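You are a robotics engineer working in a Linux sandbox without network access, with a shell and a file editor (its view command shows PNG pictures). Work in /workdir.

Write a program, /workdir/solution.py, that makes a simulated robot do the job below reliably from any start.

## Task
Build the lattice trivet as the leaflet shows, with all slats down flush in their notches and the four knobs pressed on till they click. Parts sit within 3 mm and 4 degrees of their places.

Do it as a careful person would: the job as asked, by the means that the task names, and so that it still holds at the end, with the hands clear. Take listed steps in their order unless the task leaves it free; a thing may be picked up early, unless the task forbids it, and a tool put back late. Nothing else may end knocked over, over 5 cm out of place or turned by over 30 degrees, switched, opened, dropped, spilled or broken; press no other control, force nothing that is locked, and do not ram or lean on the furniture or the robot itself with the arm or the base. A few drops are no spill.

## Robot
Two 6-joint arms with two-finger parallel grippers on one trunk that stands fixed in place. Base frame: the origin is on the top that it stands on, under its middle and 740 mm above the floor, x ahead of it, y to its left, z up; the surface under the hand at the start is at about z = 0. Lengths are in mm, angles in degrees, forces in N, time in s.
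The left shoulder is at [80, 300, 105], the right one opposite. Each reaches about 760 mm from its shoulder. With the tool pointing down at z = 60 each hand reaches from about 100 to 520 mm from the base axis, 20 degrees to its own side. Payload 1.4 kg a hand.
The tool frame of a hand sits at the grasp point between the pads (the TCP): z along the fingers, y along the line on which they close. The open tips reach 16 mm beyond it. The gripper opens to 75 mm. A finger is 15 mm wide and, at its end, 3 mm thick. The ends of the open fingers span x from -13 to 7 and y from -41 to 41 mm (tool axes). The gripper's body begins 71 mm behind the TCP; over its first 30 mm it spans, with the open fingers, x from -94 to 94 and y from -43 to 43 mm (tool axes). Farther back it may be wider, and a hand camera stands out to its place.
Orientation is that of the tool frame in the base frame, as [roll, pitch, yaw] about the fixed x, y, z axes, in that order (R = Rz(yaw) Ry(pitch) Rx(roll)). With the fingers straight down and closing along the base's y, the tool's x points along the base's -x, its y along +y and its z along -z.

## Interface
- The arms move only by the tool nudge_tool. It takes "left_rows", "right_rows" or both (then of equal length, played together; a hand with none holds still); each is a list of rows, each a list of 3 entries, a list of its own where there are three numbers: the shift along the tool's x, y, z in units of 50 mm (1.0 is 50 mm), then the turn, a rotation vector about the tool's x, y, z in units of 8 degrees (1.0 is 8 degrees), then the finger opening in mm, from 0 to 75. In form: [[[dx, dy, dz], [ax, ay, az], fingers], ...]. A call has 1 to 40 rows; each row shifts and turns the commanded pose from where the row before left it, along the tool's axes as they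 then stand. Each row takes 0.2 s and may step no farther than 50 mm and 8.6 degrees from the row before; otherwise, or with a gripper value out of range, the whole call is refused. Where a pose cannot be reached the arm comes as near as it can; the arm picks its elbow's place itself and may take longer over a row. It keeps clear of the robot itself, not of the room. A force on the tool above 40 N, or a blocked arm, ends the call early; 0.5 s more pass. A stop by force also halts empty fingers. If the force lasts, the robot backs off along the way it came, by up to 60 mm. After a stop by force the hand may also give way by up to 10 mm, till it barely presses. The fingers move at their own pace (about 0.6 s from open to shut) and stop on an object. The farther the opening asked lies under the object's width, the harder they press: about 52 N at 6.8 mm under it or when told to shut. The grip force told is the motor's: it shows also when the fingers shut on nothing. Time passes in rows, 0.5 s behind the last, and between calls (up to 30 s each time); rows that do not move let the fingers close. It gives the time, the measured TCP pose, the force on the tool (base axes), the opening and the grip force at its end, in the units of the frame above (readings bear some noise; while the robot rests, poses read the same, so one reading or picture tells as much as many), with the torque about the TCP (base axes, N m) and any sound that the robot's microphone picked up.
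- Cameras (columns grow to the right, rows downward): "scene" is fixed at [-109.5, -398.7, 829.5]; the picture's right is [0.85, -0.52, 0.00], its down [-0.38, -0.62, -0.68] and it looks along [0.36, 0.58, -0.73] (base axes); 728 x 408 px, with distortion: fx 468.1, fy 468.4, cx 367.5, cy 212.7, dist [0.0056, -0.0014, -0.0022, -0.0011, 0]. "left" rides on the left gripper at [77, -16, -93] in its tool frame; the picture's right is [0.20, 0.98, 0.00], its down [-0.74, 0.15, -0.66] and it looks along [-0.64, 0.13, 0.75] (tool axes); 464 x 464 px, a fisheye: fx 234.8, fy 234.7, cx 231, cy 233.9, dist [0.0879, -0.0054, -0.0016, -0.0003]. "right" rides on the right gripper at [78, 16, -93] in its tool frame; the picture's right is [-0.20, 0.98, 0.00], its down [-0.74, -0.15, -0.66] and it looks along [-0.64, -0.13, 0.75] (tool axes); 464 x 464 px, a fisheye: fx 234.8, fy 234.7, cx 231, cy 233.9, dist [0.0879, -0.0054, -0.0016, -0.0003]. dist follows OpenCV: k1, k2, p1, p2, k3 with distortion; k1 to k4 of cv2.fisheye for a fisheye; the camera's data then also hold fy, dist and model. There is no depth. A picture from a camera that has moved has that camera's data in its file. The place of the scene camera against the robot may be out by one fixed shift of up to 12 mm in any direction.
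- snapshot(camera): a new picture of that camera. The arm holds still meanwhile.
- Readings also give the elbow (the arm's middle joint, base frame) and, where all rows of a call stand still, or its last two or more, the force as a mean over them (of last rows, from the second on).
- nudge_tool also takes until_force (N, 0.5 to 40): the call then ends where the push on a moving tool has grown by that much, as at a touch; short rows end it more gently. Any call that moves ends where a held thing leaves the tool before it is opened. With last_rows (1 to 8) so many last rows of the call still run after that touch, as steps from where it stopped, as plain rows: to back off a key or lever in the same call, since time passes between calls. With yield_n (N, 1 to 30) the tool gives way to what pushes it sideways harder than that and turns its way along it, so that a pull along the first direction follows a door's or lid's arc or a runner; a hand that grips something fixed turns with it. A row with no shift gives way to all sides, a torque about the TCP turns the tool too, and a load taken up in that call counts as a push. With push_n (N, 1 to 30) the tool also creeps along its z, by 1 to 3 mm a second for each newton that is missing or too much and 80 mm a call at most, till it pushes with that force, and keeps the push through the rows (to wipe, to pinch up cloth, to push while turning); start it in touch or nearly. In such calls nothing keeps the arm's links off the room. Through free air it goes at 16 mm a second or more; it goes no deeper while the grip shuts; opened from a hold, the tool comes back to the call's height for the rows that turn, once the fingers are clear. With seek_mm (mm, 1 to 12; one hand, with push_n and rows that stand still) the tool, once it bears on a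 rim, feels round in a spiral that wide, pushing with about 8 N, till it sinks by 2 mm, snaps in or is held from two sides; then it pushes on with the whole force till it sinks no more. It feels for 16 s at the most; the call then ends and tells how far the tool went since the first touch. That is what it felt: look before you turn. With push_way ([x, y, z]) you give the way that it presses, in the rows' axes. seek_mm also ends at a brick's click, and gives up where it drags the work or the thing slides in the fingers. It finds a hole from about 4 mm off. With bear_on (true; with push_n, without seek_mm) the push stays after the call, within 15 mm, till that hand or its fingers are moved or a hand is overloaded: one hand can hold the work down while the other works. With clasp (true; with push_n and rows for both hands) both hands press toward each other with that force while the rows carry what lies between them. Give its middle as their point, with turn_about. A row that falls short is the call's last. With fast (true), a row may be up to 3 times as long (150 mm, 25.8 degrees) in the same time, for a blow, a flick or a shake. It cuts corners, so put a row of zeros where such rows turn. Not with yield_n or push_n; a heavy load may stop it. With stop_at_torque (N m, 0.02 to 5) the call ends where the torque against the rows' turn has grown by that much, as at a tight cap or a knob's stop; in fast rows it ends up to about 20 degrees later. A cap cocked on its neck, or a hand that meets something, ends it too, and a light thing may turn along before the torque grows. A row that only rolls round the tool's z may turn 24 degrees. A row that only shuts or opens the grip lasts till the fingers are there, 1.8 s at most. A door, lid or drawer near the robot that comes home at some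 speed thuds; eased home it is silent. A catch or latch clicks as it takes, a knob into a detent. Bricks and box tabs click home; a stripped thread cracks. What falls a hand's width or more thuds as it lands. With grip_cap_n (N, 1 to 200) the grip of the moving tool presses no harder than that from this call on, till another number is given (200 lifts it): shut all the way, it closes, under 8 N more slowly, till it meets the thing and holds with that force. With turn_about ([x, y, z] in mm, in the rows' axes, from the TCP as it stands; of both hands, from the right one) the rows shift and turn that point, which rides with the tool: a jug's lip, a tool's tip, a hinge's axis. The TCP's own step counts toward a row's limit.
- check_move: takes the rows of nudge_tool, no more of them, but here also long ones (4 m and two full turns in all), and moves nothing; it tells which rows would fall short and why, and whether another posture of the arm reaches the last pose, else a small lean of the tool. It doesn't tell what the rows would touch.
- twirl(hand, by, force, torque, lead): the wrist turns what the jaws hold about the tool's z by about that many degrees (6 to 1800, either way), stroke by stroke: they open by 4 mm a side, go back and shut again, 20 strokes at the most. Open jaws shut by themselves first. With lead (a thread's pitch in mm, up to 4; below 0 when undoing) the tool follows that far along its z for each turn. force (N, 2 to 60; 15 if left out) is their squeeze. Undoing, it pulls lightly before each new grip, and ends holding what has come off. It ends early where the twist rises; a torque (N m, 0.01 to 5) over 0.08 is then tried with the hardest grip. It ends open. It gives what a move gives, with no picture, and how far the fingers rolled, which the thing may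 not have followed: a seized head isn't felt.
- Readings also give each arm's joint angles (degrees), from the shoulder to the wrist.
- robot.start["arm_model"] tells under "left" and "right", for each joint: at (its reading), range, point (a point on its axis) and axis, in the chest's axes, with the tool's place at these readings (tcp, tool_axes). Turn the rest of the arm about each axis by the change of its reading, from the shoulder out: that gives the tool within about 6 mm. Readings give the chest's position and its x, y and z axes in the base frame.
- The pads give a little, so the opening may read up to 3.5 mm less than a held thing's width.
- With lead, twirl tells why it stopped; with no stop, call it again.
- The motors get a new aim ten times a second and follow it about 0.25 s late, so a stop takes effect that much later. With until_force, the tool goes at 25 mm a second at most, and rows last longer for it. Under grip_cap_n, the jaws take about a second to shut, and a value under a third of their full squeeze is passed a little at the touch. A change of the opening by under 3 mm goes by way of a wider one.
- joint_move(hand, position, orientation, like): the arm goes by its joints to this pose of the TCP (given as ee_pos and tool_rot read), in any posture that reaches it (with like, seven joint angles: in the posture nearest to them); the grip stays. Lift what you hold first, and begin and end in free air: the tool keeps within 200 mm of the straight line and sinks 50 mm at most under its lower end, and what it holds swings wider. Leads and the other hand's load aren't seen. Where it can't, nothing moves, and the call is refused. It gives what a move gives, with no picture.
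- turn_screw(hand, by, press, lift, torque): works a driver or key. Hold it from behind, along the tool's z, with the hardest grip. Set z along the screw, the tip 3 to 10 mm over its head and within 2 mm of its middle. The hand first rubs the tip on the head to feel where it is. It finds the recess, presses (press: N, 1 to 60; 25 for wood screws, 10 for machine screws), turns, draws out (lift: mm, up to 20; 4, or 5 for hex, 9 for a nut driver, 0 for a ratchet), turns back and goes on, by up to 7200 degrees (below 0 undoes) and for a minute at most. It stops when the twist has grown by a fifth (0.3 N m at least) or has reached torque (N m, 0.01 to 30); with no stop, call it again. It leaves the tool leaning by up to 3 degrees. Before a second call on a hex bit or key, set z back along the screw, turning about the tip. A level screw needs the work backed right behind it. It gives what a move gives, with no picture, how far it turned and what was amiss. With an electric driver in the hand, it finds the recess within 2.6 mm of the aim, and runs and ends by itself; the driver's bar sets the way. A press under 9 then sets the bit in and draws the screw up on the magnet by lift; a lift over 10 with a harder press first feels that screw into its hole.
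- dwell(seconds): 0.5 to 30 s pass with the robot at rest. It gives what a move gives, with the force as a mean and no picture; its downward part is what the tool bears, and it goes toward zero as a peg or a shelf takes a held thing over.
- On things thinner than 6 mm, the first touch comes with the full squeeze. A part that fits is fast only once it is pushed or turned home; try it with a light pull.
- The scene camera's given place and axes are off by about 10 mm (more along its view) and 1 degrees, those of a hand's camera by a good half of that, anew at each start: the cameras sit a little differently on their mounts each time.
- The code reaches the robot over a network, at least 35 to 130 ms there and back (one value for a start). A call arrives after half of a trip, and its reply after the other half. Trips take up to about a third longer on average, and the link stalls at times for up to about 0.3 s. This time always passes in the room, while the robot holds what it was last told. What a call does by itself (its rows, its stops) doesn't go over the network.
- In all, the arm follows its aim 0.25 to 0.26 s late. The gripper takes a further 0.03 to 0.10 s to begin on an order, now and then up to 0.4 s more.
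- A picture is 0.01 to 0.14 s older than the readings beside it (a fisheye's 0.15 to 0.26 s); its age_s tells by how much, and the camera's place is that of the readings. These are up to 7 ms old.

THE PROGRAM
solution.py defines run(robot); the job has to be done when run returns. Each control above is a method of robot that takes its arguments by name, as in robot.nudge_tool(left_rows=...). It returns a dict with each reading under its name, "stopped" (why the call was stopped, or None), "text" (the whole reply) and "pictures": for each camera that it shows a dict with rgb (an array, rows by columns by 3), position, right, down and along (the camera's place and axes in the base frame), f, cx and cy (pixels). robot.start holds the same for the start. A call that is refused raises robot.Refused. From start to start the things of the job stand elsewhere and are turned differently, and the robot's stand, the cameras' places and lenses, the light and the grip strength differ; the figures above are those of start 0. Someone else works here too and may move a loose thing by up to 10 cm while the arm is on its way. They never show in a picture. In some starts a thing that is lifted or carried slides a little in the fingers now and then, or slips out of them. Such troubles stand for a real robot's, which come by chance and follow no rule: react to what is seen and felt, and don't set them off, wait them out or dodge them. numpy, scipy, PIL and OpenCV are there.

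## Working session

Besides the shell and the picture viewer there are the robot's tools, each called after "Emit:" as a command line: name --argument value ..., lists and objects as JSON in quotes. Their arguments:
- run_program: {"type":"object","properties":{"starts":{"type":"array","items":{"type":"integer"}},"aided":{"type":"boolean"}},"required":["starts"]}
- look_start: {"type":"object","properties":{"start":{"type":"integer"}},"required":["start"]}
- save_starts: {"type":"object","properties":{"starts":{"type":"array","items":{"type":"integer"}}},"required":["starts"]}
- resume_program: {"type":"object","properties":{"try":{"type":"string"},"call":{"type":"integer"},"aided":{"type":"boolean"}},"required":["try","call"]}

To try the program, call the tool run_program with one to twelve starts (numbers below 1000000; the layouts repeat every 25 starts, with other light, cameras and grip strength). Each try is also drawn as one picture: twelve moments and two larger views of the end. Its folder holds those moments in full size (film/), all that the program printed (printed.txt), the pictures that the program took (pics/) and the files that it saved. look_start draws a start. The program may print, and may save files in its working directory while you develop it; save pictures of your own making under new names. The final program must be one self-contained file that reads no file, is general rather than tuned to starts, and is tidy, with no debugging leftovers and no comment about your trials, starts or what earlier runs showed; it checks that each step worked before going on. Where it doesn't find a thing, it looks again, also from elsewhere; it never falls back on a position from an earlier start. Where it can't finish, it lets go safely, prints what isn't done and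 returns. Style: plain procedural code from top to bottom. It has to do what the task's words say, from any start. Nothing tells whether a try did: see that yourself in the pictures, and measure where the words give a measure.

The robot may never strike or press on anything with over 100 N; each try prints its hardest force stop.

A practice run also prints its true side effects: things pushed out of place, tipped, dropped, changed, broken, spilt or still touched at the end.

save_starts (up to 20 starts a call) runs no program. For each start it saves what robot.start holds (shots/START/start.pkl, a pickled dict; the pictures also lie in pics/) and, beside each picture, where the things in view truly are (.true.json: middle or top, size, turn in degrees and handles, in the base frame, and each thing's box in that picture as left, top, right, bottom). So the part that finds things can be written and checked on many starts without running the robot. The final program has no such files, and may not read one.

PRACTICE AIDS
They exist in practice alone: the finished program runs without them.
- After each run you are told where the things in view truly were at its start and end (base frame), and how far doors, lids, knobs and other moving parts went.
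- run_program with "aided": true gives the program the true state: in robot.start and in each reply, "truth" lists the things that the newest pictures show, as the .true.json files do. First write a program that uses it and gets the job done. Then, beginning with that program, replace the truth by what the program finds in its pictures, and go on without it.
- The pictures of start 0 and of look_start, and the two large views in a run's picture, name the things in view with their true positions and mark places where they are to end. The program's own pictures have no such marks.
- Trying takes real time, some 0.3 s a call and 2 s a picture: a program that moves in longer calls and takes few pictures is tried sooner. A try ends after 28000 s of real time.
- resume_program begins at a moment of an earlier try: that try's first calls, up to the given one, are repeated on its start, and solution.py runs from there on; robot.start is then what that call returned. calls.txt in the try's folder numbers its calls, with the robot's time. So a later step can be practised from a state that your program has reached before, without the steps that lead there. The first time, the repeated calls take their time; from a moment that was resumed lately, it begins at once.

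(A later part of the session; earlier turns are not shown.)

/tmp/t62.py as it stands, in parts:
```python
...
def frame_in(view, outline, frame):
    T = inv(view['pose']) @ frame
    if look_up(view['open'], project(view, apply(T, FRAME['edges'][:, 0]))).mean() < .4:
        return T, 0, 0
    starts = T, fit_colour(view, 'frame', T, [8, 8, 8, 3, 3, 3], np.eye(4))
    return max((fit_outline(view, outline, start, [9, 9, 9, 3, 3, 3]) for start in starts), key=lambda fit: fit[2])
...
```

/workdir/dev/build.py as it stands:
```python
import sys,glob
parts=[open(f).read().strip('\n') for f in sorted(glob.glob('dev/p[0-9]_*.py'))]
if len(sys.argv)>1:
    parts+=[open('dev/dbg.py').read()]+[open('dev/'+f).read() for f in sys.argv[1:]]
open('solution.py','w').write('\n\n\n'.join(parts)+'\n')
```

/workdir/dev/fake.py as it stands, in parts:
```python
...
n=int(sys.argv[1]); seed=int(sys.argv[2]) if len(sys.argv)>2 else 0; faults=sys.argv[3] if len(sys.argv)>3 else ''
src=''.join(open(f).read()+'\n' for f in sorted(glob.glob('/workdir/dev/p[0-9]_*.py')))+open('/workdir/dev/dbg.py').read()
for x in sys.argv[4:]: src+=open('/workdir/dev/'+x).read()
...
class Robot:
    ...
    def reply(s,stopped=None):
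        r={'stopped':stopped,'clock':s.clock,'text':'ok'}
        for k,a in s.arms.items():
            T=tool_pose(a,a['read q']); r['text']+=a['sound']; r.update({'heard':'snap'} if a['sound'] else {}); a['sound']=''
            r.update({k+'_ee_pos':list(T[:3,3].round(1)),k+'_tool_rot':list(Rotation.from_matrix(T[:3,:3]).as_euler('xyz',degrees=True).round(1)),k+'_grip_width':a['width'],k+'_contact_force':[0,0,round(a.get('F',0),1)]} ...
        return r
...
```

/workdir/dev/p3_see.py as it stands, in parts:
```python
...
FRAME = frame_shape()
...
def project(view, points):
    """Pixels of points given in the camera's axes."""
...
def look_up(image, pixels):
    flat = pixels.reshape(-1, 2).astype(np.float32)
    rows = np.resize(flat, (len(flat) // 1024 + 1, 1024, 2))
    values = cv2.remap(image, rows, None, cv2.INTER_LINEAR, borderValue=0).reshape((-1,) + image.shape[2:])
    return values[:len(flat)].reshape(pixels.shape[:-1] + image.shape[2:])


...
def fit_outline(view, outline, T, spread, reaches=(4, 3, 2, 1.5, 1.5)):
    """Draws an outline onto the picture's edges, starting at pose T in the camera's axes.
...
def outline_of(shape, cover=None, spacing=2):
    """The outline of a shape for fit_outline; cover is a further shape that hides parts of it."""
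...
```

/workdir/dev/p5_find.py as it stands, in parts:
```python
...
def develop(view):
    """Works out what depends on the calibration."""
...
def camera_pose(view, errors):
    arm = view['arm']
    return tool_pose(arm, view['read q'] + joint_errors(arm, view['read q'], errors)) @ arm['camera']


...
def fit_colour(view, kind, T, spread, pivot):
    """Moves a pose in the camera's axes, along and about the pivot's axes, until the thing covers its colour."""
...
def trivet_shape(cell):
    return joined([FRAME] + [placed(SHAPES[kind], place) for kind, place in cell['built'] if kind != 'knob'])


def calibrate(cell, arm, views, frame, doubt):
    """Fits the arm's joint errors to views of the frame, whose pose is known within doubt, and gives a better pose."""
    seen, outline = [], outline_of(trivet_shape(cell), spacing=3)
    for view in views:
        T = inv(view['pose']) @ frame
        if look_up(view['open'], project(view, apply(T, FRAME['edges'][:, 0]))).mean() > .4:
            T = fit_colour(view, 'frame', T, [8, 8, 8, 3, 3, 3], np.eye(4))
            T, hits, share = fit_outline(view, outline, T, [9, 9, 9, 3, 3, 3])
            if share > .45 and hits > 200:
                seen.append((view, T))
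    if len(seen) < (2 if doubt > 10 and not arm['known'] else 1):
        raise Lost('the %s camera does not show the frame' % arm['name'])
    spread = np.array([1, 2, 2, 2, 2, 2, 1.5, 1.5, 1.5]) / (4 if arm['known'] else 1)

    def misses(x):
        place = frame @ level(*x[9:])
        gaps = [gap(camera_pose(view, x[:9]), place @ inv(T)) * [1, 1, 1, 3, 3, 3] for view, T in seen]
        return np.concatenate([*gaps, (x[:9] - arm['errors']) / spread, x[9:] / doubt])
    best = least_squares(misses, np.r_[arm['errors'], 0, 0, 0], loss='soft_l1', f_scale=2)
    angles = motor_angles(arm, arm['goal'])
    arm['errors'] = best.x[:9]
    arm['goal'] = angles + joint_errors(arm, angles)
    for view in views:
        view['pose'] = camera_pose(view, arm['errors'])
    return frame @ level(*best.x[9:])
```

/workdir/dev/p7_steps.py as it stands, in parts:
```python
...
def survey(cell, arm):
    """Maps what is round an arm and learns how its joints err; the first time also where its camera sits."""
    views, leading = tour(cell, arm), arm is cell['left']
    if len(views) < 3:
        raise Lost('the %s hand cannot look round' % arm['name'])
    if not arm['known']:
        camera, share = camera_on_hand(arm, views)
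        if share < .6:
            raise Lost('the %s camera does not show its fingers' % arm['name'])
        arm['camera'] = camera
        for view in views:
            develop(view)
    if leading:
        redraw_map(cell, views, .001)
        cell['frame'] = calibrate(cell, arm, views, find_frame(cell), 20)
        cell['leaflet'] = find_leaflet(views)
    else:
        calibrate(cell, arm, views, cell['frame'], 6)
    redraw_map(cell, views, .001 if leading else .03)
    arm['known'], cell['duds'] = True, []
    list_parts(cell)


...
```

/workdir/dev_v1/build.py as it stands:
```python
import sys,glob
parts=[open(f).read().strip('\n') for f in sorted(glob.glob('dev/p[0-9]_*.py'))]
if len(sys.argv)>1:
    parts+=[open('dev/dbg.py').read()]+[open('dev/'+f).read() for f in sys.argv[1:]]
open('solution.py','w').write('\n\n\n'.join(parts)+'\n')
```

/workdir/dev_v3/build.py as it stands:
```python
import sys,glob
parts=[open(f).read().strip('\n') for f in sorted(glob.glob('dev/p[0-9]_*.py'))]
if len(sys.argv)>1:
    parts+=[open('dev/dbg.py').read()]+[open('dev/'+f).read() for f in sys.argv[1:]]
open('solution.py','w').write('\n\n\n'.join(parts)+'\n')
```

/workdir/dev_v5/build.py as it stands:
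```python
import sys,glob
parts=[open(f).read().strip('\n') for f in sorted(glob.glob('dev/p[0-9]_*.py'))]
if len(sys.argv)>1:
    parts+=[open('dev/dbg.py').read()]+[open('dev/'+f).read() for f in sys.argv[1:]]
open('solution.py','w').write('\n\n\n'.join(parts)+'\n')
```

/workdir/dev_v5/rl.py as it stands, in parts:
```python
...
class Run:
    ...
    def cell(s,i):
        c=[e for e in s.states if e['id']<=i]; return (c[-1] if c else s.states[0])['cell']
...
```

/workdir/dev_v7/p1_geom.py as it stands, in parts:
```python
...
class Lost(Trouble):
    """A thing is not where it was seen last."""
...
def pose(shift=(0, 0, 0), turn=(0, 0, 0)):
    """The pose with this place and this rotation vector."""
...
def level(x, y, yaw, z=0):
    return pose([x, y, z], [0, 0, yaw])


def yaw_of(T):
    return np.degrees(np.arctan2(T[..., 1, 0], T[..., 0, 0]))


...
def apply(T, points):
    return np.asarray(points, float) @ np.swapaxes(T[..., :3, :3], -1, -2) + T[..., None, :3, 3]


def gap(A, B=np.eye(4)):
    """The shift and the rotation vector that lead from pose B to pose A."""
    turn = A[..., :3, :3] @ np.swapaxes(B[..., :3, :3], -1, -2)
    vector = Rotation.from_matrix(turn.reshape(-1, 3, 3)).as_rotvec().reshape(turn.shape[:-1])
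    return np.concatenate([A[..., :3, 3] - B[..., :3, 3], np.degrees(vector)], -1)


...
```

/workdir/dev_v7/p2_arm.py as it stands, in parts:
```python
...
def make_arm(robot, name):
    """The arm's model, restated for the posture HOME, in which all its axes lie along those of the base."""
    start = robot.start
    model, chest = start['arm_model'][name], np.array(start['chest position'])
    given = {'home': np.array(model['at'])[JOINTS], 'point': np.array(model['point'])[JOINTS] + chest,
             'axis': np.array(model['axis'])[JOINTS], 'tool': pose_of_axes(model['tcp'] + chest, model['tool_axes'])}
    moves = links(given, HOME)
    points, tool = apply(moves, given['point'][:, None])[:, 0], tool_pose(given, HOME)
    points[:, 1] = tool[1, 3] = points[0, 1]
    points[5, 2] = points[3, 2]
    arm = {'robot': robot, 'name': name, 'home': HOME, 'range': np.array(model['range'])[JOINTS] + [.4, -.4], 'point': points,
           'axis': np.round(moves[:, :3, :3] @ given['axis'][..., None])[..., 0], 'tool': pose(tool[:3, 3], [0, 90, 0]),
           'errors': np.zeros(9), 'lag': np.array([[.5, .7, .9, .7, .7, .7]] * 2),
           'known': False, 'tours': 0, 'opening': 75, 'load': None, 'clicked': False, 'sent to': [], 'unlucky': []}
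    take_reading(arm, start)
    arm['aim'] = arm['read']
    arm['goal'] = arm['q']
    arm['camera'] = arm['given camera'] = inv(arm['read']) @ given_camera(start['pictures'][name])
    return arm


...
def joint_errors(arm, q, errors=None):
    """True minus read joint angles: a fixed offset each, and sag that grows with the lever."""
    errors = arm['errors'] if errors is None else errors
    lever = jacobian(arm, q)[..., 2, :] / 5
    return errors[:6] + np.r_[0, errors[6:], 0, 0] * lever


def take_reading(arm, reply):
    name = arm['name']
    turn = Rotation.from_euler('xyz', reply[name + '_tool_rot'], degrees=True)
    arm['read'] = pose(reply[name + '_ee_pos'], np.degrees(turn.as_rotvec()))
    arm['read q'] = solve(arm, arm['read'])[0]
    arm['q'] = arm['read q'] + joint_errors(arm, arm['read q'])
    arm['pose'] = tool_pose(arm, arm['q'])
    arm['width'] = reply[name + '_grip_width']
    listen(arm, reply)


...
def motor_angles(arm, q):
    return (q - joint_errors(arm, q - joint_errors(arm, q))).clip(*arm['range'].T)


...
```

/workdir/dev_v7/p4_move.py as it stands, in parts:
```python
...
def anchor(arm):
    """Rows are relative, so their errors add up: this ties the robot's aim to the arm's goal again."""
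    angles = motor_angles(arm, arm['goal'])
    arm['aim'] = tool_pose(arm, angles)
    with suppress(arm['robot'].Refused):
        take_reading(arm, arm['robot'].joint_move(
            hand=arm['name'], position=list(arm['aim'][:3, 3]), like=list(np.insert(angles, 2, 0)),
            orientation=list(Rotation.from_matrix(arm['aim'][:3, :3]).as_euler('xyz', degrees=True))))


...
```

```bash
cd /workdir; cat dev/p6_plan.py
```

```text
# ---------------------------------------------------------------- keeping clear

def hand_points(arm, opening):
    """Points on the fingers, the gripper's body and the camera, in the tool's axes."""
    fingers = [np.column_stack([x, side * y, FINGER_Z]) for side in (-1, 1)
               for x in (0 * FINGER_Z + FINGER_FRONT, FINGER_BACK)
               for y in (0 * FINGER_Z + opening / 2, FINGER_THICKNESS + opening / 2)]
    camera = grid(*[[-14, 14]] * 3) @ arm['given camera'][:3, :3].T + CAMERA_PLACE[arm['name']]
    body = grid([-94, -60, -25, 7], [-43, 0, 43], [-71, -101])
    return np.vstack([*fingers, camera, body, [[50, 0, -125], [25, 0, -150]]])


def spheres(arm, q, opening, load=None):
    """Middles and radii of spheres that cover the hand, its load, the wrist and the forearm."""
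    points = hand_points(arm, opening)
    if load:
        half = LENGTH[load['kind']] / 2
        points = np.vstack([points, apply(load['pose'], grid(np.linspace(-half, half, 11), [-6, 6], [0, SLAT_HEIGHT]))])
    moves = links(arm, q)
    motor = arm['point'][4] + np.array([[-35], [-5], [25]]) * arm['axis'][4]
    middles = [apply(moves[..., 5, :, :] @ arm['tool'], points), apply(moves[..., 3, :, :], motor),
               apply(moves[..., 2, :, :], np.linspace(arm['point'][2], arm['point'][3], 6))]
    return np.concatenate(middles, -2), np.r_[[0] * len(points), [35] * 3, [40] * 6]


def other_arm(cell, arm):
    return cell['right' if arm['name'] == 'left' else 'left']


def tall_boxes(cell, arm):
    """What stands around, each as a pose, a box's low and high corner and the distance to keep from it.

    While one arm works, the other one is folded, unless it holds out a slat.
    """
    other = other_arm(cell, arm)
    hand = tool_pose(other, other['goal'] if other['load'] else FOLDED)
    upright = [(np.eye(4), 20, 62), (np.eye(4), 900, 36), (pose(other['point'][0] * [1, 1, 0]), 400, 75)]
    boxes = [(cell['leaflet'] @ SHEET, *LEAFLET_BOX, 8), (hand, [-94, -61, -260], [94, 61, TIP], 20)]
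    boxes += [(foot, [0, 0, 0], [0, 0, height], radius) for foot, height, radius in upright]
    return boxes + [part_box(other['load']['kind'], hand @ other['load']['pose'], 8)] if other['load'] else boxes


def part_box(kind, T, margin):
    half = LENGTH[kind] / 2
    if kind == 'knob':
        return T, [0, 0, half], [0, 0, half], half + margin
    return T, [-half, -SLAT_WIDTH / 2, 0], [half, SLAT_WIDTH / 2, SLAT_HEIGHT], margin


def low_boxes(cell, parts, margin, frame=True):
    """The same for the table and what lies on it."""
    boxes = [(np.eye(4), [-2000, -2000, -100], [2000, 2000, 0], margin)]
    boxes += [(pose(cell[name]['point'][0] * [1, 1, 0]), *BASE_PLATE, margin) for name in ('left', 'right')]
    if frame:
        boxes += [(cell['frame'], [-FRAME_LENGTH / 2, -FRAME_WIDTH / 2, 0],
                   [FRAME_LENGTH / 2, FRAME_WIDTH / 2, trivet_height(cell)], margin)]
    return boxes + [part_box(part['kind'], part['pose'], margin) for part in parts]


def trivet_height(cell):
    return RAIL_HEIGHT + (KNOB_HEIGHT if any(kind == 'knob' for kind, _ in cell['built']) else PIN_HEIGHT)


def clearance(arm, q, opening, boxes, load=None):
    """For the arm itself and for each box, how much farther off the hand and its load keep than they have to."""
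    middles, radii = spheres(arm, q, opening, load)
    middles = np.swapaxes(middles, -1, -2).copy()
    shoulder = pose(arm['point'][0] * [1, 1, 0], q[..., :1] * arm['axis'][0])
    rooms = []
    for T, low, high, margin in [(shoulder, [-30, -20, 0], [50, 20, 150], 4), *boxes]:
        into = inv(T @ pose(np.add(high, low) / 2))
        beyond = abs(into[..., :3, :3] @ middles + into[..., :3, 3:]) - np.subtract(high, low)[:, None] / 2
        away = np.sqrt(np.square(beyond.clip(0)).sum(-2)) + beyond.max(-2).clip(None, 0)
        rooms.append((away - radii).min(-1) - margin)
    return np.stack([np.minimum(rooms[0], own_room(arm, q)), *rooms[1:]], -1)


def in_reach(arm, path):
    """Whether the robot itself agrees to a path."""
    picked = np.unique(np.linspace(0, len(path) - 1, 40).round().astype(int))
    rows = rows_for(arm, tool_pose(arm, motor_angles(arm, path[picked])))
    return 'short' not in arm['robot'].check_move(**{arm['name'] + '_rows': rows})['text']


def detours(arm, ends):
    """Postures by way of which a move may go: first some nearer to the arm's base, then some that are drawn by lot."""
    vias = []
    for end in tool_pose(arm, ends):
        azimuth = bearing(arm, end[:3, 3])
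        roll = wrap(yaw_of(end) + 180 - azimuth)
        heights = [end[2, 3] + 20 * bool(arm['load']), 125]
        vias += list(grid([azimuth, azimuth - 20, azimuth + 20], [215, 285], heights, [roll, roll / 2]))
    yield polar_pose(arm, *np.transpose(vias))
    yield tool_pose(arm, np.random.default_rng(0).normal(np.linspace(*ends, 80), [12, 20, 25, 25, 25, 30]))


def travel(cell, arm, T, then=None):
    """Takes the tool to pose T on the shortest free way. then must be in reach from there."""
    arm['sent to'], tall = [T], tall_boxes(cell, arm)
    boxes = tall + low_boxes(cell, cell['parts'], 8)
    stops, opening = np.array([arm['goal'], solve(arm, T)[0]]), max(arm['width'], arm['opening'])
    wanted = np.r_[20, [12] * len(tall), [0] * (len(boxes) - len(tall))]
    least = np.minimum(wanted, clearance(arm, stops, opening, boxes, arm['load']).min(0) - 2)

    def clear(q):
        return (clearance(arm, q, opening, boxes, arm['load']) >= least).all(-1)

    @cache
    def leg(a, b):
        path = swing(arm, stops[a], stops[b])
        return path if clear(path).all() else None

    for vias in detours(arm, stops):
        q, spare = solve(arm, vias)
        stops = np.vstack([stops, q[(spare > 2) & clear(q)]])
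        lengths = 25 + abs(stops[:, None] - stops).max(-1)
        ways = [(0, *between, 1) for count in range(3) for between in permutations(range(2, len(stops)), count)]
        ways.sort(key=lambda way: lengths[way[:-1], way[1:]].sum())
        free = (way for way in ways if all(leg(*step) is not None for step in sorted(pairwise(way), key=min)))
        for way in islice(free, 8):
            path = np.vstack([leg(a, b) for a, b in pairwise(way)])
            if in_reach(arm, path if then is None else np.vstack([path, straight(arm, [T, then])])):
                return follow(arm, path)
    raise Trouble('there is no free way')


# ---------------------------------------------------------------- choosing grips

GRIP_HEIGHT = {'long': 12.5, 'pale': 18, 'red': 18, 'knob': 9.3}
GAPE = {'long': 28, 'pale': 28, 'red': 28, 'knob': 38}
RELAY_COST = 25
CARRY_HEIGHT = 68
MEETING_ROOM, DRAWS = ([190, -150, 110], [400, 100, 270]), 40000
DRAWN_BACK = pose([0, 0, -55])


def raised(T, height):
    return pose([0, 0, height]) @ T


def tips_height(T):
    return apply(T, [[FINGER_FRONT, 0, TIP], [FINGER_BACK[0], 0, TIP]])[:, 2].min()


def eased(arm, T):
    """Tool pose T, shifted a little inwards if it lies at the end of the arm's reach, or outwards if close to the arm."""
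    outwards = (T[..., :3, 3] - arm['point'][0]) * [1, 1, 0]
    far, (q, spare) = norm(outwards, axis=-1), solve(arm, T)
    shift = 2 * np.where(far > 350, -(5 - spare).clip(0, 12), (14 - own_room(arm, q)).clip(0, 12))
    return pose(outwards * (shift / far)[..., None]) @ T


def over(arm, T, grip):
    """The tool pose that carries a part over pose T, high enough to clear the frame even if it sags in the fingers."""
    return eased(arm, raised(T @ grip, CARRY_HEIGHT - T[..., 2, 3].mean()))


def grips_for(kind, final):
    """Tool poses in a part's axes, and what each costs. Only the final ones let the part be put into the frame."""
    leans, tilts, height = np.arange(-15, 26 if kind == 'knob' else 16, 5), [0], GRIP_HEIGHT[kind]
    offsets = {'long': {-19: 0, 19: 6}, 'knob': {0: 0}}.get(kind, {-35: 0, 1: 15})
    if not final and kind == 'knob':
        leans = np.arange(-51, 21, 3)
    elif not final:
        leans, tilts, height = np.arange(-52, 21, 8), np.arange(-24, 25, 8), 12
        offsets = {x: abs(x) / 10 for x in ([-100, -57, -19, 19, 57, 100] if kind == 'long' else [-80, -40, 0, 40, 80])}
    x, lean, tilt = grid(list(offsets), leans, tilts).T
    nil, steep = 0 * x, np.clip(-lean / 45, 0, 1)
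    upright, flat = ([1.5, 0, 12], [2.5, 0, 11]) if kind == 'knob' else ([-2.5, 0, 9], [1, 0, 11.5])
    pad = upright + steep[:, None] * np.subtract(flat, upright)
    grips = (pose(np.column_stack([x, nil, nil + height]), np.column_stack([tilt, nil, nil])) @ DOWN
             @ pose(turn=np.column_stack([nil, lean, nil])) @ inv(pose(pad)))
    return grips, np.array([offsets[offset] for offset in x]) + abs(lean) / 2 + tilt ** 2 / 12


def between_pads(kind, T):
    """The pose that the pads leave to a part which lay at T in the tool's axes before they closed."""
    pad = apply(inv(T), [[0, 0, 9]])[0, 0]
    middle = pose(KNOB_MIDDLE if kind == 'knob' else [pad, 0, SLAT_HEIGHT / 2])
    T = T @ middle
    turn = np.degrees(np.cross(T[:3, 1], [0, 1, 0])) * (kind != 'knob')
    return pose(T[:3, 3] * [1, 0, 1], turn) @ pose(turn=gap(T)[3:]) @ inv(middle)


def holds(cell, arm, kind, T, grips, low):
    """The ways to hold a part at pose T: for each grip the cost of the best one, and the part's pose that goes with it.

    A slat is the same after half a turn, and a knob after any.
    """
    turned = T @ pose(turn=grid([0], [0], np.arange(0, 360, 6 if kind == 'knob' else 180)))
    tools = turned[:, None] @ grips
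    (q, nearly, above), spare = solve(arm, np.array([tools, raised(tools, 26), over(arm, turned[:, None], grips)]))
    costs, able = np.full(tools.shape[:2], np.inf), spare.min(0) > 2
    if able.any():
        q, above, spare = q[able], above[able], (spare + [[[0]], [[0]], [[4]]]).min(0)
        room = clearance(arm, np.array([q, nearly[able], above]), GAPE[kind], tall_boxes(cell, arm)).min(0)
        near = clearance(arm, q, GAPE[kind], low)[:, 1:].min(-1)
        cost = (12 - spare[able]).clip(0) + (20 - room[:, 1:].min(-1)).clip(0)
        cost += (25 - room[:, 0]).clip(0) + 4 * (8 - room[:, 0]).clip(0)
        cost += 2 * (2 - near).clip(0) + abs(q[:, 5]) / 40 + abs(above - arm['goal']).max(-1) / 60
        for unlucky in arm['unlucky']:
            cost += 15 * (norm(gap(tools[able], unlucky) * [1, 1, 0, 1, 1, 1], axis=-1) < 25)
        costs[able] = np.where((room.min(-1) < 0) | (near < -3), np.inf, cost)
    return costs.min(0), turned[costs.argmin(0)]


def best_grip(cell, arm, part, grips, costs):
    """The cheapest way to take a part, with costs added for the grips."""
    low = low_boxes(cell, [other for other in cell['parts'] if other is not part], 1, part['pose'][2, 3] < 4)
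    cost, poses = holds(cell, arm, part['kind'], part['pose'], grips, low)
    best = np.argmin(cost + costs)
    return {'arm': arm, 'part': part, 'pose': poses[best], 'grip': grips[best], 'cost': (cost + costs)[best]}


def final_grips(cell, kind, place):
    """The grips with which a part can go to its place, and what they cost there."""
    grips, costs = grips_for(kind, True)
    return grips, costs + holds(cell, cell['left'], kind, cell['frame'] @ place, grips, low_boxes(cell, [], 1, False))[0]


def free_spots(cell, kind, near):
    """Poses for a part on bare table within easy reach, the nearest to a pose first."""
    azimuth, radius, turn = grid(np.arange(-75, 106, 6), np.arange(200, 441, 40),
                                 [0] if kind == 'knob' else [0, -30, 30, -60, 60]).T
    spots = polar_pose(cell['left'], azimuth, radius, 0, turn) @ DOWN
    bare = (cell['map'][..., CHANNEL['table']] > .6) & ~footprint(cell['frame'], FRAME_LENGTH / 2, FRAME_WIDTH / 2)
    room = cv2.distanceTransform(bare.astype(np.uint8), cv2.DIST_L2, 3) * CELL
    spines = apply(spots, grid(np.linspace(-.5, .5, 11) * LENGTH[kind], [0], [0]))
    free = look_up(room, (spines - MAP[0, 0])[..., 1::-1] / CELL).min(1) > 24
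    spots = spots[free & in_work_area(cell, spots[:, :3, 3], 70)]
    return spots[np.argsort(norm(spots[:, :2, 3] - near[:2, 3], axis=1))]


def plan_put_down(cell, arm, load, place):
    """A spot for a held part from which the left hand can take it again for its place; None if there is none."""
    kind, grip = load['kind'], inv(load['pose'])
    grips, costs = final_grips(cell, kind, place)
    least, best, jutting = np.inf, None, max(0, -tips_height(grip))
    for spot in free_spots(cell, kind, arm['pose'] @ load['pose']):
        (cost,), (T,) = holds(cell, arm, kind, raised(spot, jutting), grip[None], low_boxes(cell, cell['parts'], 1))
        if cost < least:
            again = best_grip(cell, cell['left'], {'kind': kind, 'pose': spot}, grips, costs - min(costs.min(), 1e3))
            if cost + min(again['cost'], 100) < least:
                least, best = cost + min(again['cost'], 100), T
        if least < 20:
            break
    return best


def plan_fetch(cell, kind, place):
    """Which part to take, with which arm and grip.

    A part that lies badly has to be laid elsewhere first. A fallen slat is taken at one end, to be handed over.
    """
    def bias(arm, part, grips):
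        if 'seen by' not in part:
            return 40 * max(.8 - part['match'], 0)
        return -20 * (part['seen by'] == arm['name']) - abs(grips[:, 0, 3]) * (part['roll'] != 0) / 2

    def plans_for(arm, grips, costs, final):
        return [dict(best_grip(cell, arm, part, grips, costs + bias(arm, part, grips)), final=final)
                for part in cell['parts'] if part['kind'] == kind and not (final and part['roll'])]

    grips, costs = final_grips(cell, kind, place)
    plans = plans_for(cell['left'], grips, costs - min(costs.min(), 1e3), True)
    grips, costs = grips_for(kind, False)
    plans += plans_for(cell['left'], grips, costs + RELAY_COST, False)
    plans += plans_for(cell['right'], grips, costs + RELAY_COST + 8, False)
    for plan in sorted(plans, key=lambda plan: plan['cost']):
        load = {'kind': kind, 'pose': between_pads(kind, inv(plan['grip']))}
        if plan['cost'] < np.inf and (plan['final'] or plan_put_down(cell, plan['arm'], load, place) is not None):
            return plan
    raise Lost('no %s part is in sight and within reach' % kind)


def plan_hand_over(cell, giver):
    """Tool poses at which the other hand takes the held slat from its true top, and how the slat then sits in that hand.

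    Of many poses of the slat between the arms, the one is chosen that leaves both hands the most room.
    """
    load, arms, random = giver['load'], (giver, other_arm(cell, giver)), np.random.default_rng(0)
    held = load['pose'] @ lying(load['roll'])
    free_end = np.copysign(LENGTH[load['kind']] / 2 - 22, -inv(held)[0, 3])
    grips = (pose([free_end, 0, 7], random.choice([0, 180], (DRAWS, 1)) * [0, 0, 1]) @ DOWN
             @ pose(turn=random.uniform(-30, 15, (DRAWS, 1)) * [0, 1, 0]) @ pose([2.5, 0, -9]))
    slats = pose(random.uniform(*MEETING_ROOM, (DRAWS, 3)), Rotation.random(DRAWS, random).as_rotvec(degrees=True))
    tools = np.array([slats @ inv(held), slats @ grips])
    angles, spares = zip(*[solve(arm, np.array([T, T @ DRAWN_BACK])) for arm, T in zip(arms, tools)])
    able = np.min(spares, (0, 1)) > 3
    rooms, covers = [2 * np.min(spares, (0, 1))[able]], []
    for arm, q in zip(arms, angles):
        boxes = tall_boxes(dict(cell, **{giver['name']: dict(giver, load=None)}), arm) + low_boxes(cell, [], 20)
        rooms.append(clearance(arm, q[:, able], 50, boxes, arm['load']).min((0, -1)))
        covers.append(spheres(arm, q[0, able], 50))
    (a, a_radii), (b, b_radii) = covers
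    room = np.min([*rooms, (norm(a[:, :, None] - b[:, None], axis=-1) - a_radii[:, None] - b_radii).min((1, 2))], 0)
    if not (room > 5).any():
        raise Trouble('there is no room to hand the slat over')
    best = np.flatnonzero(able)[np.argmax(room)]
    return *tools[:, best], inv(grips[best])
```

```bash
cd /workdir; cp -r dev dev_v8; cat > /tmp/e1.py <<'EOF'
import sys; sys.path.insert(0,'/workdir/dev'); from ed import *
s=open('dev/p5_find.py').read()
i=s.index('def calibrate(')
s=s[:i]+'''def frame_in(view, outline, guess):
    """The frame's pose in the camera's axes if a view shows it well, though it may be far off the guess."""
    T = inv(view['pose']) @ guess
    if look_up(view['open'], project(view, apply(T, FRAME['edges'][:, 0]))).mean() < .4:
        return None
    starts = T, fit_colour(view, 'frame', T, [8, 8, 8, 3, 3, 3], np.eye(4))
    T, hits, share = max((fit_outline(view, outline, start, [9, 9, 9, 3, 3, 3]) for start in starts), key=lambda fit: fit[2])
    return T if share > .6 and hits > 200 else None


def calibrate(cell, arm, views, frame, doubt):
    """Fits the arm's joint errors to views of the frame, whose pose is known within doubt, and gives a better pose."""
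    def misses(x):
        gaps = np.array([gap(camera_pose(view, x[:9]), frame @ level(*x[9:]) @ inv(T)) for view, T in seen]) * [1, 1, 1, 3, 3, 3]
        return np.r_[(gaps / (1 + gaps ** 2 / 4) ** .25).ravel(), (x[:9] - arm['errors']) / spread, x[9:] / doubt]

    outline, best = outline_of(trivet_shape(cell), spacing=3), np.r_[arm['errors'], 0, 0, 0]
    spread = np.array([1, 2, 2, 2, 2, 2, 1.5, 1.5, 1.5]) / (4 if arm['known'] else 1)
    for _ in range(2):
        seen = [(view, T) for view in views if (T := frame_in(view, outline, frame @ level(*best[9:]))) is not None]
        if len(seen) < (2 if doubt > 10 and not arm['known'] else 1):
            raise Lost('the %s camera does not show the frame' % arm['name'])
        best = least_squares(misses, best).x
        for view in views:
            view['pose'] = camera_pose(view, best[:9])
    angles = motor_angles(arm, arm['goal'])
    arm['errors'] = best[:9]
    arm['goal'] = angles + joint_errors(arm, angles)
    return frame @ level(*best[9:])
'''
open('dev/p5_find.py','w').write(s)
sub('p2_arm.py',
("'errors': np.zeros(9), 'lag'","'errors': np.zeros(9), 'shift': np.zeros(3), 'lag'"),
("pose(reply[name + '_ee_pos'], np","pose(reply[name + '_ee_pos'] + arm['shift'], np"),
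("def take_reading(",'''def displace(arm, change):
    """Moves the arm's model as a whole by a level change of pose."""
    shift, turn = apply(change, arm['point'])[0] - arm['point'][0], yaw_of(change) * arm['axis'][0, 2]
    arm['point'], arm['shift'] = arm['point'] + shift, arm['shift'] + shift
    arm['tool'], arm['aim'] = pose(shift) @ arm['tool'], pose(shift) @ arm['aim']
    arm['errors'][0] += turn
    arm['goal'][0] += turn


def take_reading('''))
sub('p4_move.py',("position=list(arm['aim'][:3, 3]),","position=list(arm['aim'][:3, 3] - arm['shift']),"))
sub('p7_steps.py',
("""        calibrate(cell, arm, views, cell['frame'], 6)
""","""        displace(arm, cell['frame'] @ inv(calibrate(cell, arm, views, cell['frame'], 6)))
        for view in views:
            develop(view)
"""),
('''"""Maps what is round an arm and learns how its joints err; the first time also where its camera sits."""''',
'''"""Maps what is round an arm and learns how its joints err; the first time also where its camera sits.

    The left arm tells where the frame is, and the right arm's model is made to agree with that.
    """'''))
EOF
python3 /tmp/e1.py; cat dev/x_topple.py; grep -n "arm\['read'\]\|\['aim'\]" dev/p*.py dev/fake.py | cut -c1-170
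```

```text
DBG['limit'] = 700


def main(robot):
    G = globals()
    cell = set_up(robot)
    arm = cell['left']
    survey(cell, arm)
    rg = np.random.default_rng(int(abs(arm['errors']).sum() * 1e4))
    kind = ['long', 'long', 'pale', 'red'][rg.integers(4)]
    roll = [90, 180, 270][rg.integers(3)]
    place = [p for k, p in JOBS if k == kind][0]
    print('STAGE', kind, roll)
    survey(cell, cell['right'])
    fetch(cell, kind, place)
    keep = {k: G[k] for k in ('holding', 'see_load', 'paint', 'plan_fetch')}
    spots = []
    G['holding'], G['see_load'] = lambda arm: bool(arm['load']) and 5 < arm['width'] < 23, lambda view: None
    G['paint'] = lambda cell, kind, T, there: (spots.append(T), keep['paint'](cell, kind, T, there))
    arm['load']['roll'] = roll
    arm['load']['pose'] = arm['load']['pose'] @ pose([0, 0, 4 * (roll != 180)])
    put_down(cell, hand_over(cell, arm), place)
    G.update(keep)
    spot = spots[-1]
    cell['fallen'].add(kind)
    print('STAGED', place_text(spot))
    others = [p['pose'] for p in cell['parts'] if p['kind'] == kind and norm(p['pose'][:2, 3] - spot[:2, 3]) > 15]

    def only(cell, kind, place):
        for p in cell['parts']:
            if p['kind'] == kind and any(norm(p['pose'][:2, 3] - T[:2, 3]) < 20 for T in others):
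                p['match'] = -5
        return keep['plan_fetch'](cell, kind, place)
    G['plan_fetch'] = only
    build(cell, kind, place)
    free_hands(cell, place)
    for arm in (cell['left'], cell['right']):
        withdraw(cell, arm)
dev/p2_arm.py:32:    arm['aim'] = arm['read']
dev/p2_arm.py:34:    arm['camera'] = arm['given camera'] = inv(arm['read']) @ given_camera(start['pictures'][name])
dev/p2_arm.py:115:    arm['tool'], arm['aim'] = pose(shift) @ arm['tool'], pose(shift) @ arm['aim']
dev/p2_arm.py:123:    arm['read'] = pose(reply[name + '_ee_pos'] + arm['shift'], np.degrees(turn.as_rotvec()))
dev/p2_arm.py:124:    arm['read q'] = solve(arm, arm['read'])[0]
dev/p4_move.py:4:    steps = gap(inv(np.concatenate([[arm['aim']], aims[:-1]])) @ aims).round(5)
dev/p4_move.py:10:    angles = np.array([solve(arm, arm['aim'])[0], *angles])
dev/p4_move.py:17:        arm['aim'] = aims[first:first + 40][-1]
dev/p4_move.py:29:    arm['aim'] = tool_pose(arm, angles)
dev/p4_move.py:32:            hand=arm['name'], position=list(arm['aim'][:3, 3] - arm['shift']), like=list(np.insert(angles, 2, 0)),
dev/p4_move.py:33:            orientation=list(Rotation.from_matrix(arm['aim'][:3, :3]).as_euler('xyz', degrees=True))))
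dev/fake.py:33:        s.arms[hand]['aim']=pose(position,np.degrees(Rotation.from_euler('xyz',orientation,degrees=True).as_rotvec())); s.clock+=.9; return s.reply()
dev/fake.py:60:        a['aim']=a['aim']@pose(np.array(row[0])*50,np.array(row[1])*8); cmd,sp=solve(a,a['aim'])
dev/fake.py:103:            if why: a['aim']=tool_pose(a,a['read q']); return s.reply(why)
```

```bash
cd /workdir; python3 dev/build.py x_topple.py
```

```text
(no output)
```

Emit:
run_program --starts '[263,269,258,255,248,247]' --aided true

```text
start 263: the program ran to its end; ended at 452 s after 177 calls; force stops 0; side effects: none; picture: runs/025_start263/film.png
truly, at the start (base frame, mm): trivet frame middle [335.0, 194.0, 18.0], turned -127.0 degrees; long slat middle [457.0, 491.0, 10.0], turned -104.0 degrees; long slat middle [531.0, 416.0, 10.0], turned -135.0 degrees; long slat middle [549.0, 384.0, 10.0], turned -136.0 degrees; long slat middle [612.0, 381.0, 10.0], turned -139.0 degrees; short slat middle [103.0, 10.0, 10.0], turned -46.0 degrees; short slat middle [237.0, 53.0, 10.0], turned -43.0 degrees; short slat middle [223.0, 15.0, 10.0], turned -44.0 degrees; short slat middle [149.0, -149.0, 10.0], turned -73.0 degrees; short slat middle [190.0, -23.0, 10.0], turned -45.0 degrees; corner knob middle [728.0, 277.0, 11.0], turned 59.0 degrees; corner knob middle [642.0, 297.0, 11.0], turned 52.0 degrees; corner knob middle [646.0, 217.0, 11.0], turned 12.0 degrees; corner knob middle [546.0, 162.0, 11.0], turned 31.0 degrees; art brush middle [258.0, -416.0, 125.0], turned -20.0 degrees; art brush middle [261.0, -429.0, 126.0], turned -17.0 degrees
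truly, at the end (base frame, mm): trivet frame middle [276.0, 231.0, 18.0], turned -127.0 degrees; long slat middle [457.0, 491.0, 10.0], turned -104.0 degrees; long slat middle [531.0, 416.0, 10.0], turned -135.0 degrees; long slat middle [549.0, 384.0, 10.0], turned -136.0 degrees; long slat middle [612.0, 381.0, 10.0], turned -139.0 degrees; short slat middle [103.0, 10.0, 10.0], turned -46.0 degrees; short slat middle [258.0, 197.0, 18.0], turned -37.0 degrees; short slat middle [223.0, 15.0, 10.0], turned -44.0 degrees; short slat middle [149.0, -149.0, 10.0], turned -73.0 degrees; short slat middle [190.0, -23.0, 10.0], turned -45.0 degrees; corner knob middle [728.0, 277.0, 11.0], turned 59.0 degrees; corner knob middle [642.0, 297.0, 11.0], turned 52.0 degrees; corner knob middle [646.0, 217.0, 11.0], turned 12.0 degrees; corner knob middle [546.0, 162.0, 11.0], turned 31.0 degrees; art brush middle [258.0, -416.0, 125.0], turned -20.0 degrees; art brush middle [261.0, -429.0, 126.0], turned -17.0 degrees

start 269: the program ran to its end; ended at 401 s after 158 calls; force stops 0; side effects: none; picture: runs/025_start269/film.png
truly, at the start (base frame, mm): trivet frame middle [271.0, 173.0, 18.0], turned -95.0 degrees; long slat middle [132.0, 462.0, 10.0], turned -87.0 degrees; long slat middle [199.0, 466.0, 10.0], turned -86.0 degrees; long slat middle [271.0, 465.0, 10.0], turned -86.0 degrees; long slat middle [326.0, 498.0, 10.0], turned -90.0 degrees; short slat middle [336.0, -117.0, 10.0], turned -3.0 degrees; short slat middle [258.0, 1.0, 10.0], turned 2.0 degrees; short slat middle [279.0, -43.0, 10.0], turned -2.0 degrees; short slat middle [269.0, -180.0, 10.0], turned -18.0 degrees; short slat middle [314.0, -80.0, 10.0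], turned 3.0 degrees; corner knob middle [400.0, 545.0, 11.0], turned 80.0 degrees; corner knob middle [414.0, 383.0, 11.0], turned 70.0 degrees; corner knob middle [374.0, 424.0, 11.0], turned 89.0 degrees; corner knob middle [439.0, 342.0, 11.0], turned 91.0 degrees; art brush middle [627.0, -311.0, 125.0], turned 25.0 degrees; tall glass middle [618.0, -329.0, 75.0], turned -70.0 degrees
truly, at the end (base frame, mm): trivet frame middle [271.0, 173.0, 18.0], turned -95.0 degrees; long slat middle [132.0, 462.0, 10.0], turned -87.0 degrees; long slat middle [325.0, 168.0, 18.0], turned -95.0 degrees; long slat middle [271.0, 465.0, 10.0], turned -86.0 degrees; long slat middle [326.0, 498.0, 10.0], turned -90.0 degrees; short slat middle [336.0, -117.0, 10.0], turned -3.0 degrees; short slat middle [258.0, 1.0, 10.0], turned 2.0 degrees; short slat middle [279.0, -43.0, 10.0], turned -2.0 degrees; short slat middle [269.0, -180.0, 10.0], turned -18.0 degrees; short slat middle [314.0, -80.0, 10.0], turned 3.0 degrees; corner knob middle [400.0, 545.0, 11.0], turned 80.0 degrees; corner knob middle [414.0, 383.0, 11.0], turned 70.0 degrees; corner knob middle [374.0, 424.0, 11.0], turned 89.0 degrees; corner knob middle [439.0, 342.0, 11.0], turned 91.0 degrees; art brush middle [627.0, -311.0, 125.0], turned 25.0 degrees; art brush middle [631.0, -346.0, 126.0], turned -52.0 degrees

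start 258: the program ran to its end; ended at 416 s after 164 calls; force stops 0; side effects: none; picture: runs/025_start258/film.png
truly, at the start (base frame, mm): trivet frame middle [254.0, 177.0, 18.0], turned -96.0 degrees; long slat middle [177.0, 462.0, 10.0], turned -99.0 degrees; long slat middle [237.0, 465.0, 10.0], turned -89.0 degrees; long slat middle [280.0, 475.0, 10.0], turned -87.0 degrees; long slat middle [326.0, 471.0, 10.0], turned -88.0 degrees; short slat middle [276.0, -112.0, 10.0], turned -6.0 degrees; short slat middle [208.0, 12.0, 10.0], turned -4.0 degrees; short slat middle [264.0, -30.0, 10.0], turned -3.0 degrees; short slat middle [265.0, -194.0, 10.0], turned -4.0 degrees; short slat middle [273.0, -73.0, 10.0], turned 0.0 degrees; corner knob middle [380.0, 504.0, 11.0], turned 86.0 degrees; corner knob middle [415.0, 380.0, 11.0], turned 114.0 degrees; corner knob middle [390.0, 424.0, 11.0], turned 90.0 degrees; corner knob middle [409.0, 311.0, 11.0], turned 125.0 degrees; tall glass middle [618.0, -329.0, 75.0], turned -70.0 degrees; art brush middle [638.0, -337.0, 126.0], turned -20.0 degrees
truly, at the end (base frame, mm): trivet frame middle [254.0, 177.0, 18.0], turned -96.0 degrees; long slat middle [177.0, 462.0, 10.0], turned -99.0 degrees; long slat middle [237.0, 465.0, 10.0], turned -89.0 degrees; long slat middle [280.0, 475.0, 10.0], turned -87.0 degrees; long slat middle [326.0, 471.0, 10.0], turned -88.0 degrees; short slat middle [276.0, -112.0, 10.0], turned -6.0 degrees; short slat middle [208.0, 12.0, 10.0], turned -4.0 degrees; short slat middle [244.0, 102.0, 18.0], turned -6.0 degrees; short slat middle [265.0, -194.0, 10.0], turned -4.0 degrees; short slat middle [273.0, -73.0, 10.0], turned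 0.0 degrees; corner knob middle [380.0, 504.0, 11.0], turned 86.0 degrees; corner knob middle [415.0, 380.0, 11.0], turned 114.0 degrees; corner knob middle [390.0, 424.0, 11.0], turned 90.0 degrees; corner knob middle [409.0, 311.0, 11.0], turned 125.0 degrees; leaflet middle [557.0, 255.0, 133.0], turned -88.0 degrees

start 255: the program ran to its end; ended at 140 s after 58 calls; force stops 0; side effects: none; picture: runs/025_start255/film.png
truly, at the start (base frame, mm): trivet frame middle [283.0, 131.0, 18.0], turned -81.0 degrees; long slat middle [146.0, 410.0, 10.0], turned -96.0 degrees; long slat middle [196.0, 429.0, 10.0], turned -86.0 degrees; long slat middle [270.0, 439.0, 10.0], turned -96.0 degrees; long slat middle [328.0, 423.0, 10.0], turned -89.0 degrees; short slat middle [269.0, -165.0, 10.0], turned 0.0 degrees; short slat middle [252.0, -40.0, 10.0], turned -5.0 degrees; short slat middle [270.0, -86.0, 10.0], turned 2.0 degrees; short slat middle [350.0, -249.0, 10.0], turned 1.0 degrees; short slat middle [230.0, -127.0, 10.0], turned 1.0 degrees; corner knob middle [469.0, 444.0, 11.0], turned 99.0 degrees; corner knob middle [431.0, 409.0, 11.0], turned 92.0 degrees; corner knob middle [366.0, 367.0, 11.0], turned 76.0 degrees; corner knob middle [366.0, 304.0, 11.0], turned 98.0 degrees; art brush middle [627.0, -361.0, 125.0], turned 25.0 degrees; tall glass middle [618.0, -379.0, 75.0], turned -70.0 degrees
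truly, at the end (base frame, mm): trivet frame middle [283.0, 131.0, 18.0], turned -81.0 degrees; long slat middle [146.0, 410.0, 10.0], turned -96.0 degrees; long slat middle [196.0, 429.0, 10.0], turned -86.0 degrees; long slat middle [270.0, 439.0, 10.0], turned -96.0 degrees; long slat middle [328.0, 423.0, 10.0], turned -89.0 degrees; short slat middle [269.0, -165.0, 10.0], turned 0.0 degrees; short slat middle [252.0, -40.0, 10.0], turned -5.0 degrees; short slat middle [299.0, -76.0, 10.0], turned 1.0 degrees; short slat middle [350.0, -249.0, 10.0], turned 1.0 degrees; short slat middle [230.0, -127.0, 10.0], turned 1.0 degrees; corner knob middle [469.0, 444.0, 11.0], turned 99.0 degrees; corner knob middle [431.0, 409.0, 11.0], turned 92.0 degrees; corner knob middle [366.0, 367.0, 11.0], turned 76.0 degrees; corner knob middle [366.0, 304.0, 11.0], turned 98.0 degrees; leaflet middle [540.0, 119.0, 133.0], turned -92.0 degrees

start 248: the program ran to its end; ended at 381 s after 160 calls; force stops 0; side effects: none; picture: runs/025_start248/film.png
truly, at the start (base frame, mm): trivet frame middle [327.0, 196.0, 18.0], turned -140.0 degrees; long slat middle [477.0, 452.0, 10.0], turned -131.0 degrees; long slat middle [507.0, 408.0, 10.0], turned -138.0 degrees; long slat middle [581.0, 409.0, 10.0], turned -135.0 degrees; long slat middle [622.0, 269.0, 10.0], turned -133.0 degrees; short slat middle [185.0, -58.0, 10.0], turned -42.0 degrees; short slat middle [204.0, 84.0, 10.0], turned -47.0 degrees; short slat middle [208.0, 34.0, 10.0], turned -45.0 degrees; short slat middle [146.0, -136.0, 10.0], turned -28.0 degrees; short slat middle [141.0, 36.0, 10.0], turned -45.0 degrees; corner knob middle [659.0, 366.0, 11.0], turned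 62.0 degrees; corner knob middle [497.0, 269.0, 11.0], turned 14.0 degrees; corner knob middle [577.0, 339.0, 11.0], turned 18.0 degrees; corner knob middle [552.0, 291.0, 11.0], turned 33.0 degrees; art brush middle [258.0, -416.0, 125.0], turned -20.0 degrees; art brush middle [261.0, -429.0, 126.0], turned -17.0 degrees
truly, at the end (base frame, mm): trivet frame middle [327.0, 196.0, 18.0], turned -140.0 degrees; long slat middle [477.0, 452.0, 10.0], turned -131.0 degrees; long slat middle [507.0, 408.0, 10.0], turned -138.0 degrees; long slat middle [581.0, 409.0, 10.0], turned -135.0 degrees; long slat middle [622.0, 269.0, 10.0], turned -133.0 degrees; short slat middle [269.0, 147.0, 18.0], turned -50.0 degrees; short slat middle [204.0, 84.0, 10.0], turned -47.0 degrees; short slat middle [208.0, 34.0, 10.0], turned -45.0 degrees; short slat middle [146.0, -136.0, 10.0], turned -28.0 degrees; short slat middle [141.0, 36.0, 10.0], turned -45.0 degrees; corner knob middle [659.0, 366.0, 11.0], turned 62.0 degrees; corner knob middle [497.0, 269.0, 11.0], turned 14.0 degrees; corner knob middle [577.0, 339.0, 11.0], turned 18.0 degrees; corner knob middle [552.0, 291.0, 11.0], turned 33.0 degrees; art brush middle [258.0, -416.0, 125.0], turned -20.0 degrees; art brush middle [261.0, -429.0, 126.0], turned -17.0 degrees

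start 247: the program ran to its end; ended at 444 s after 169 calls; force stops 0; side effects: none; picture: runs/025_start247/film.png
truly, at the start (base frame, mm): trivet frame middle [343.0, 202.0, 18.0], turned -131.0 degrees; long slat middle [380.0, 481.0, 10.0], turned -118.0 degrees; long slat middle [527.0, 424.0, 10.0], turned -137.0 degrees; long slat middle [485.0, 455.0, 10.0], turned -137.0 degrees; long slat middle [575.0, 408.0, 10.0], turned -129.0 degrees; short slat middle [147.0, -14.0, 10.0], turned -48.0 degrees; short slat middle [210.0, 93.0, 10.0], turned -48.0 degrees; short slat middle [234.0, 10.0, 10.0], turned -43.0 degrees; short slat middle [132.0, -89.0, 10.0], turned -63.0 degrees; short slat middle [185.0, 6.0, 10.0], turned -49.0 degrees; corner knob middle [713.0, 313.0, 11.0], turned 57.0 degrees; corner knob middle [504.0, 268.0, 11.0], turned 55.0 degrees; corner knob middle [581.0, 308.0, 11.0], turned 8.0 degrees; corner knob middle [542.0, 239.0, 11.0], turned 31.0 degrees; tall glass middle [240.0, -422.0, 75.0], turned -115.0 degrees; leaflet middle [557.0, 69.0, 133.0], turned -134.0 degrees
truly, at the end (base frame, mm): trivet frame middle [343.0, 202.0, 18.0], turned -131.0 degrees; long slat middle [437.0, 496.0, 10.0], turned -119.0 degrees; long slat middle [527.0, 424.0, 10.0], turned -137.0 degrees; long slat middle [485.0, 455.0, 10.0], turned -137.0 degrees; long slat middle [575.0, 408.0, 10.0], turned -129.0 degrees; short slat middle [147.0, -14.0, 10.0], turned -48.0 degrees; short slat middle [319.0, 173.0, 18.0], turned -41.0 degrees; short slat middle [234.0, 10.0, 10.0], turned -43.0 degrees; short slat middle [132.0, -89.0, 10.0], turned -63.0 degrees; short slat middle [185.0, 6.0, 10.0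], turned -49.0 degrees; corner knob middle [713.0, 313.0, 11.0], turned 57.0 degrees; corner knob middle [504.0, 268.0, 11.0], turned 55.0 degrees; corner knob middle [581.0, 308.0, 11.0], turned 8.0 degrees; corner knob middle [542.0, 239.0, 11.0], turned 31.0 degrees; art brush middle [258.0, -416.0, 125.0], turned -20.0 degrees; art brush middle [261.0, -429.0, 126.0], turned -17.0 degrees
```

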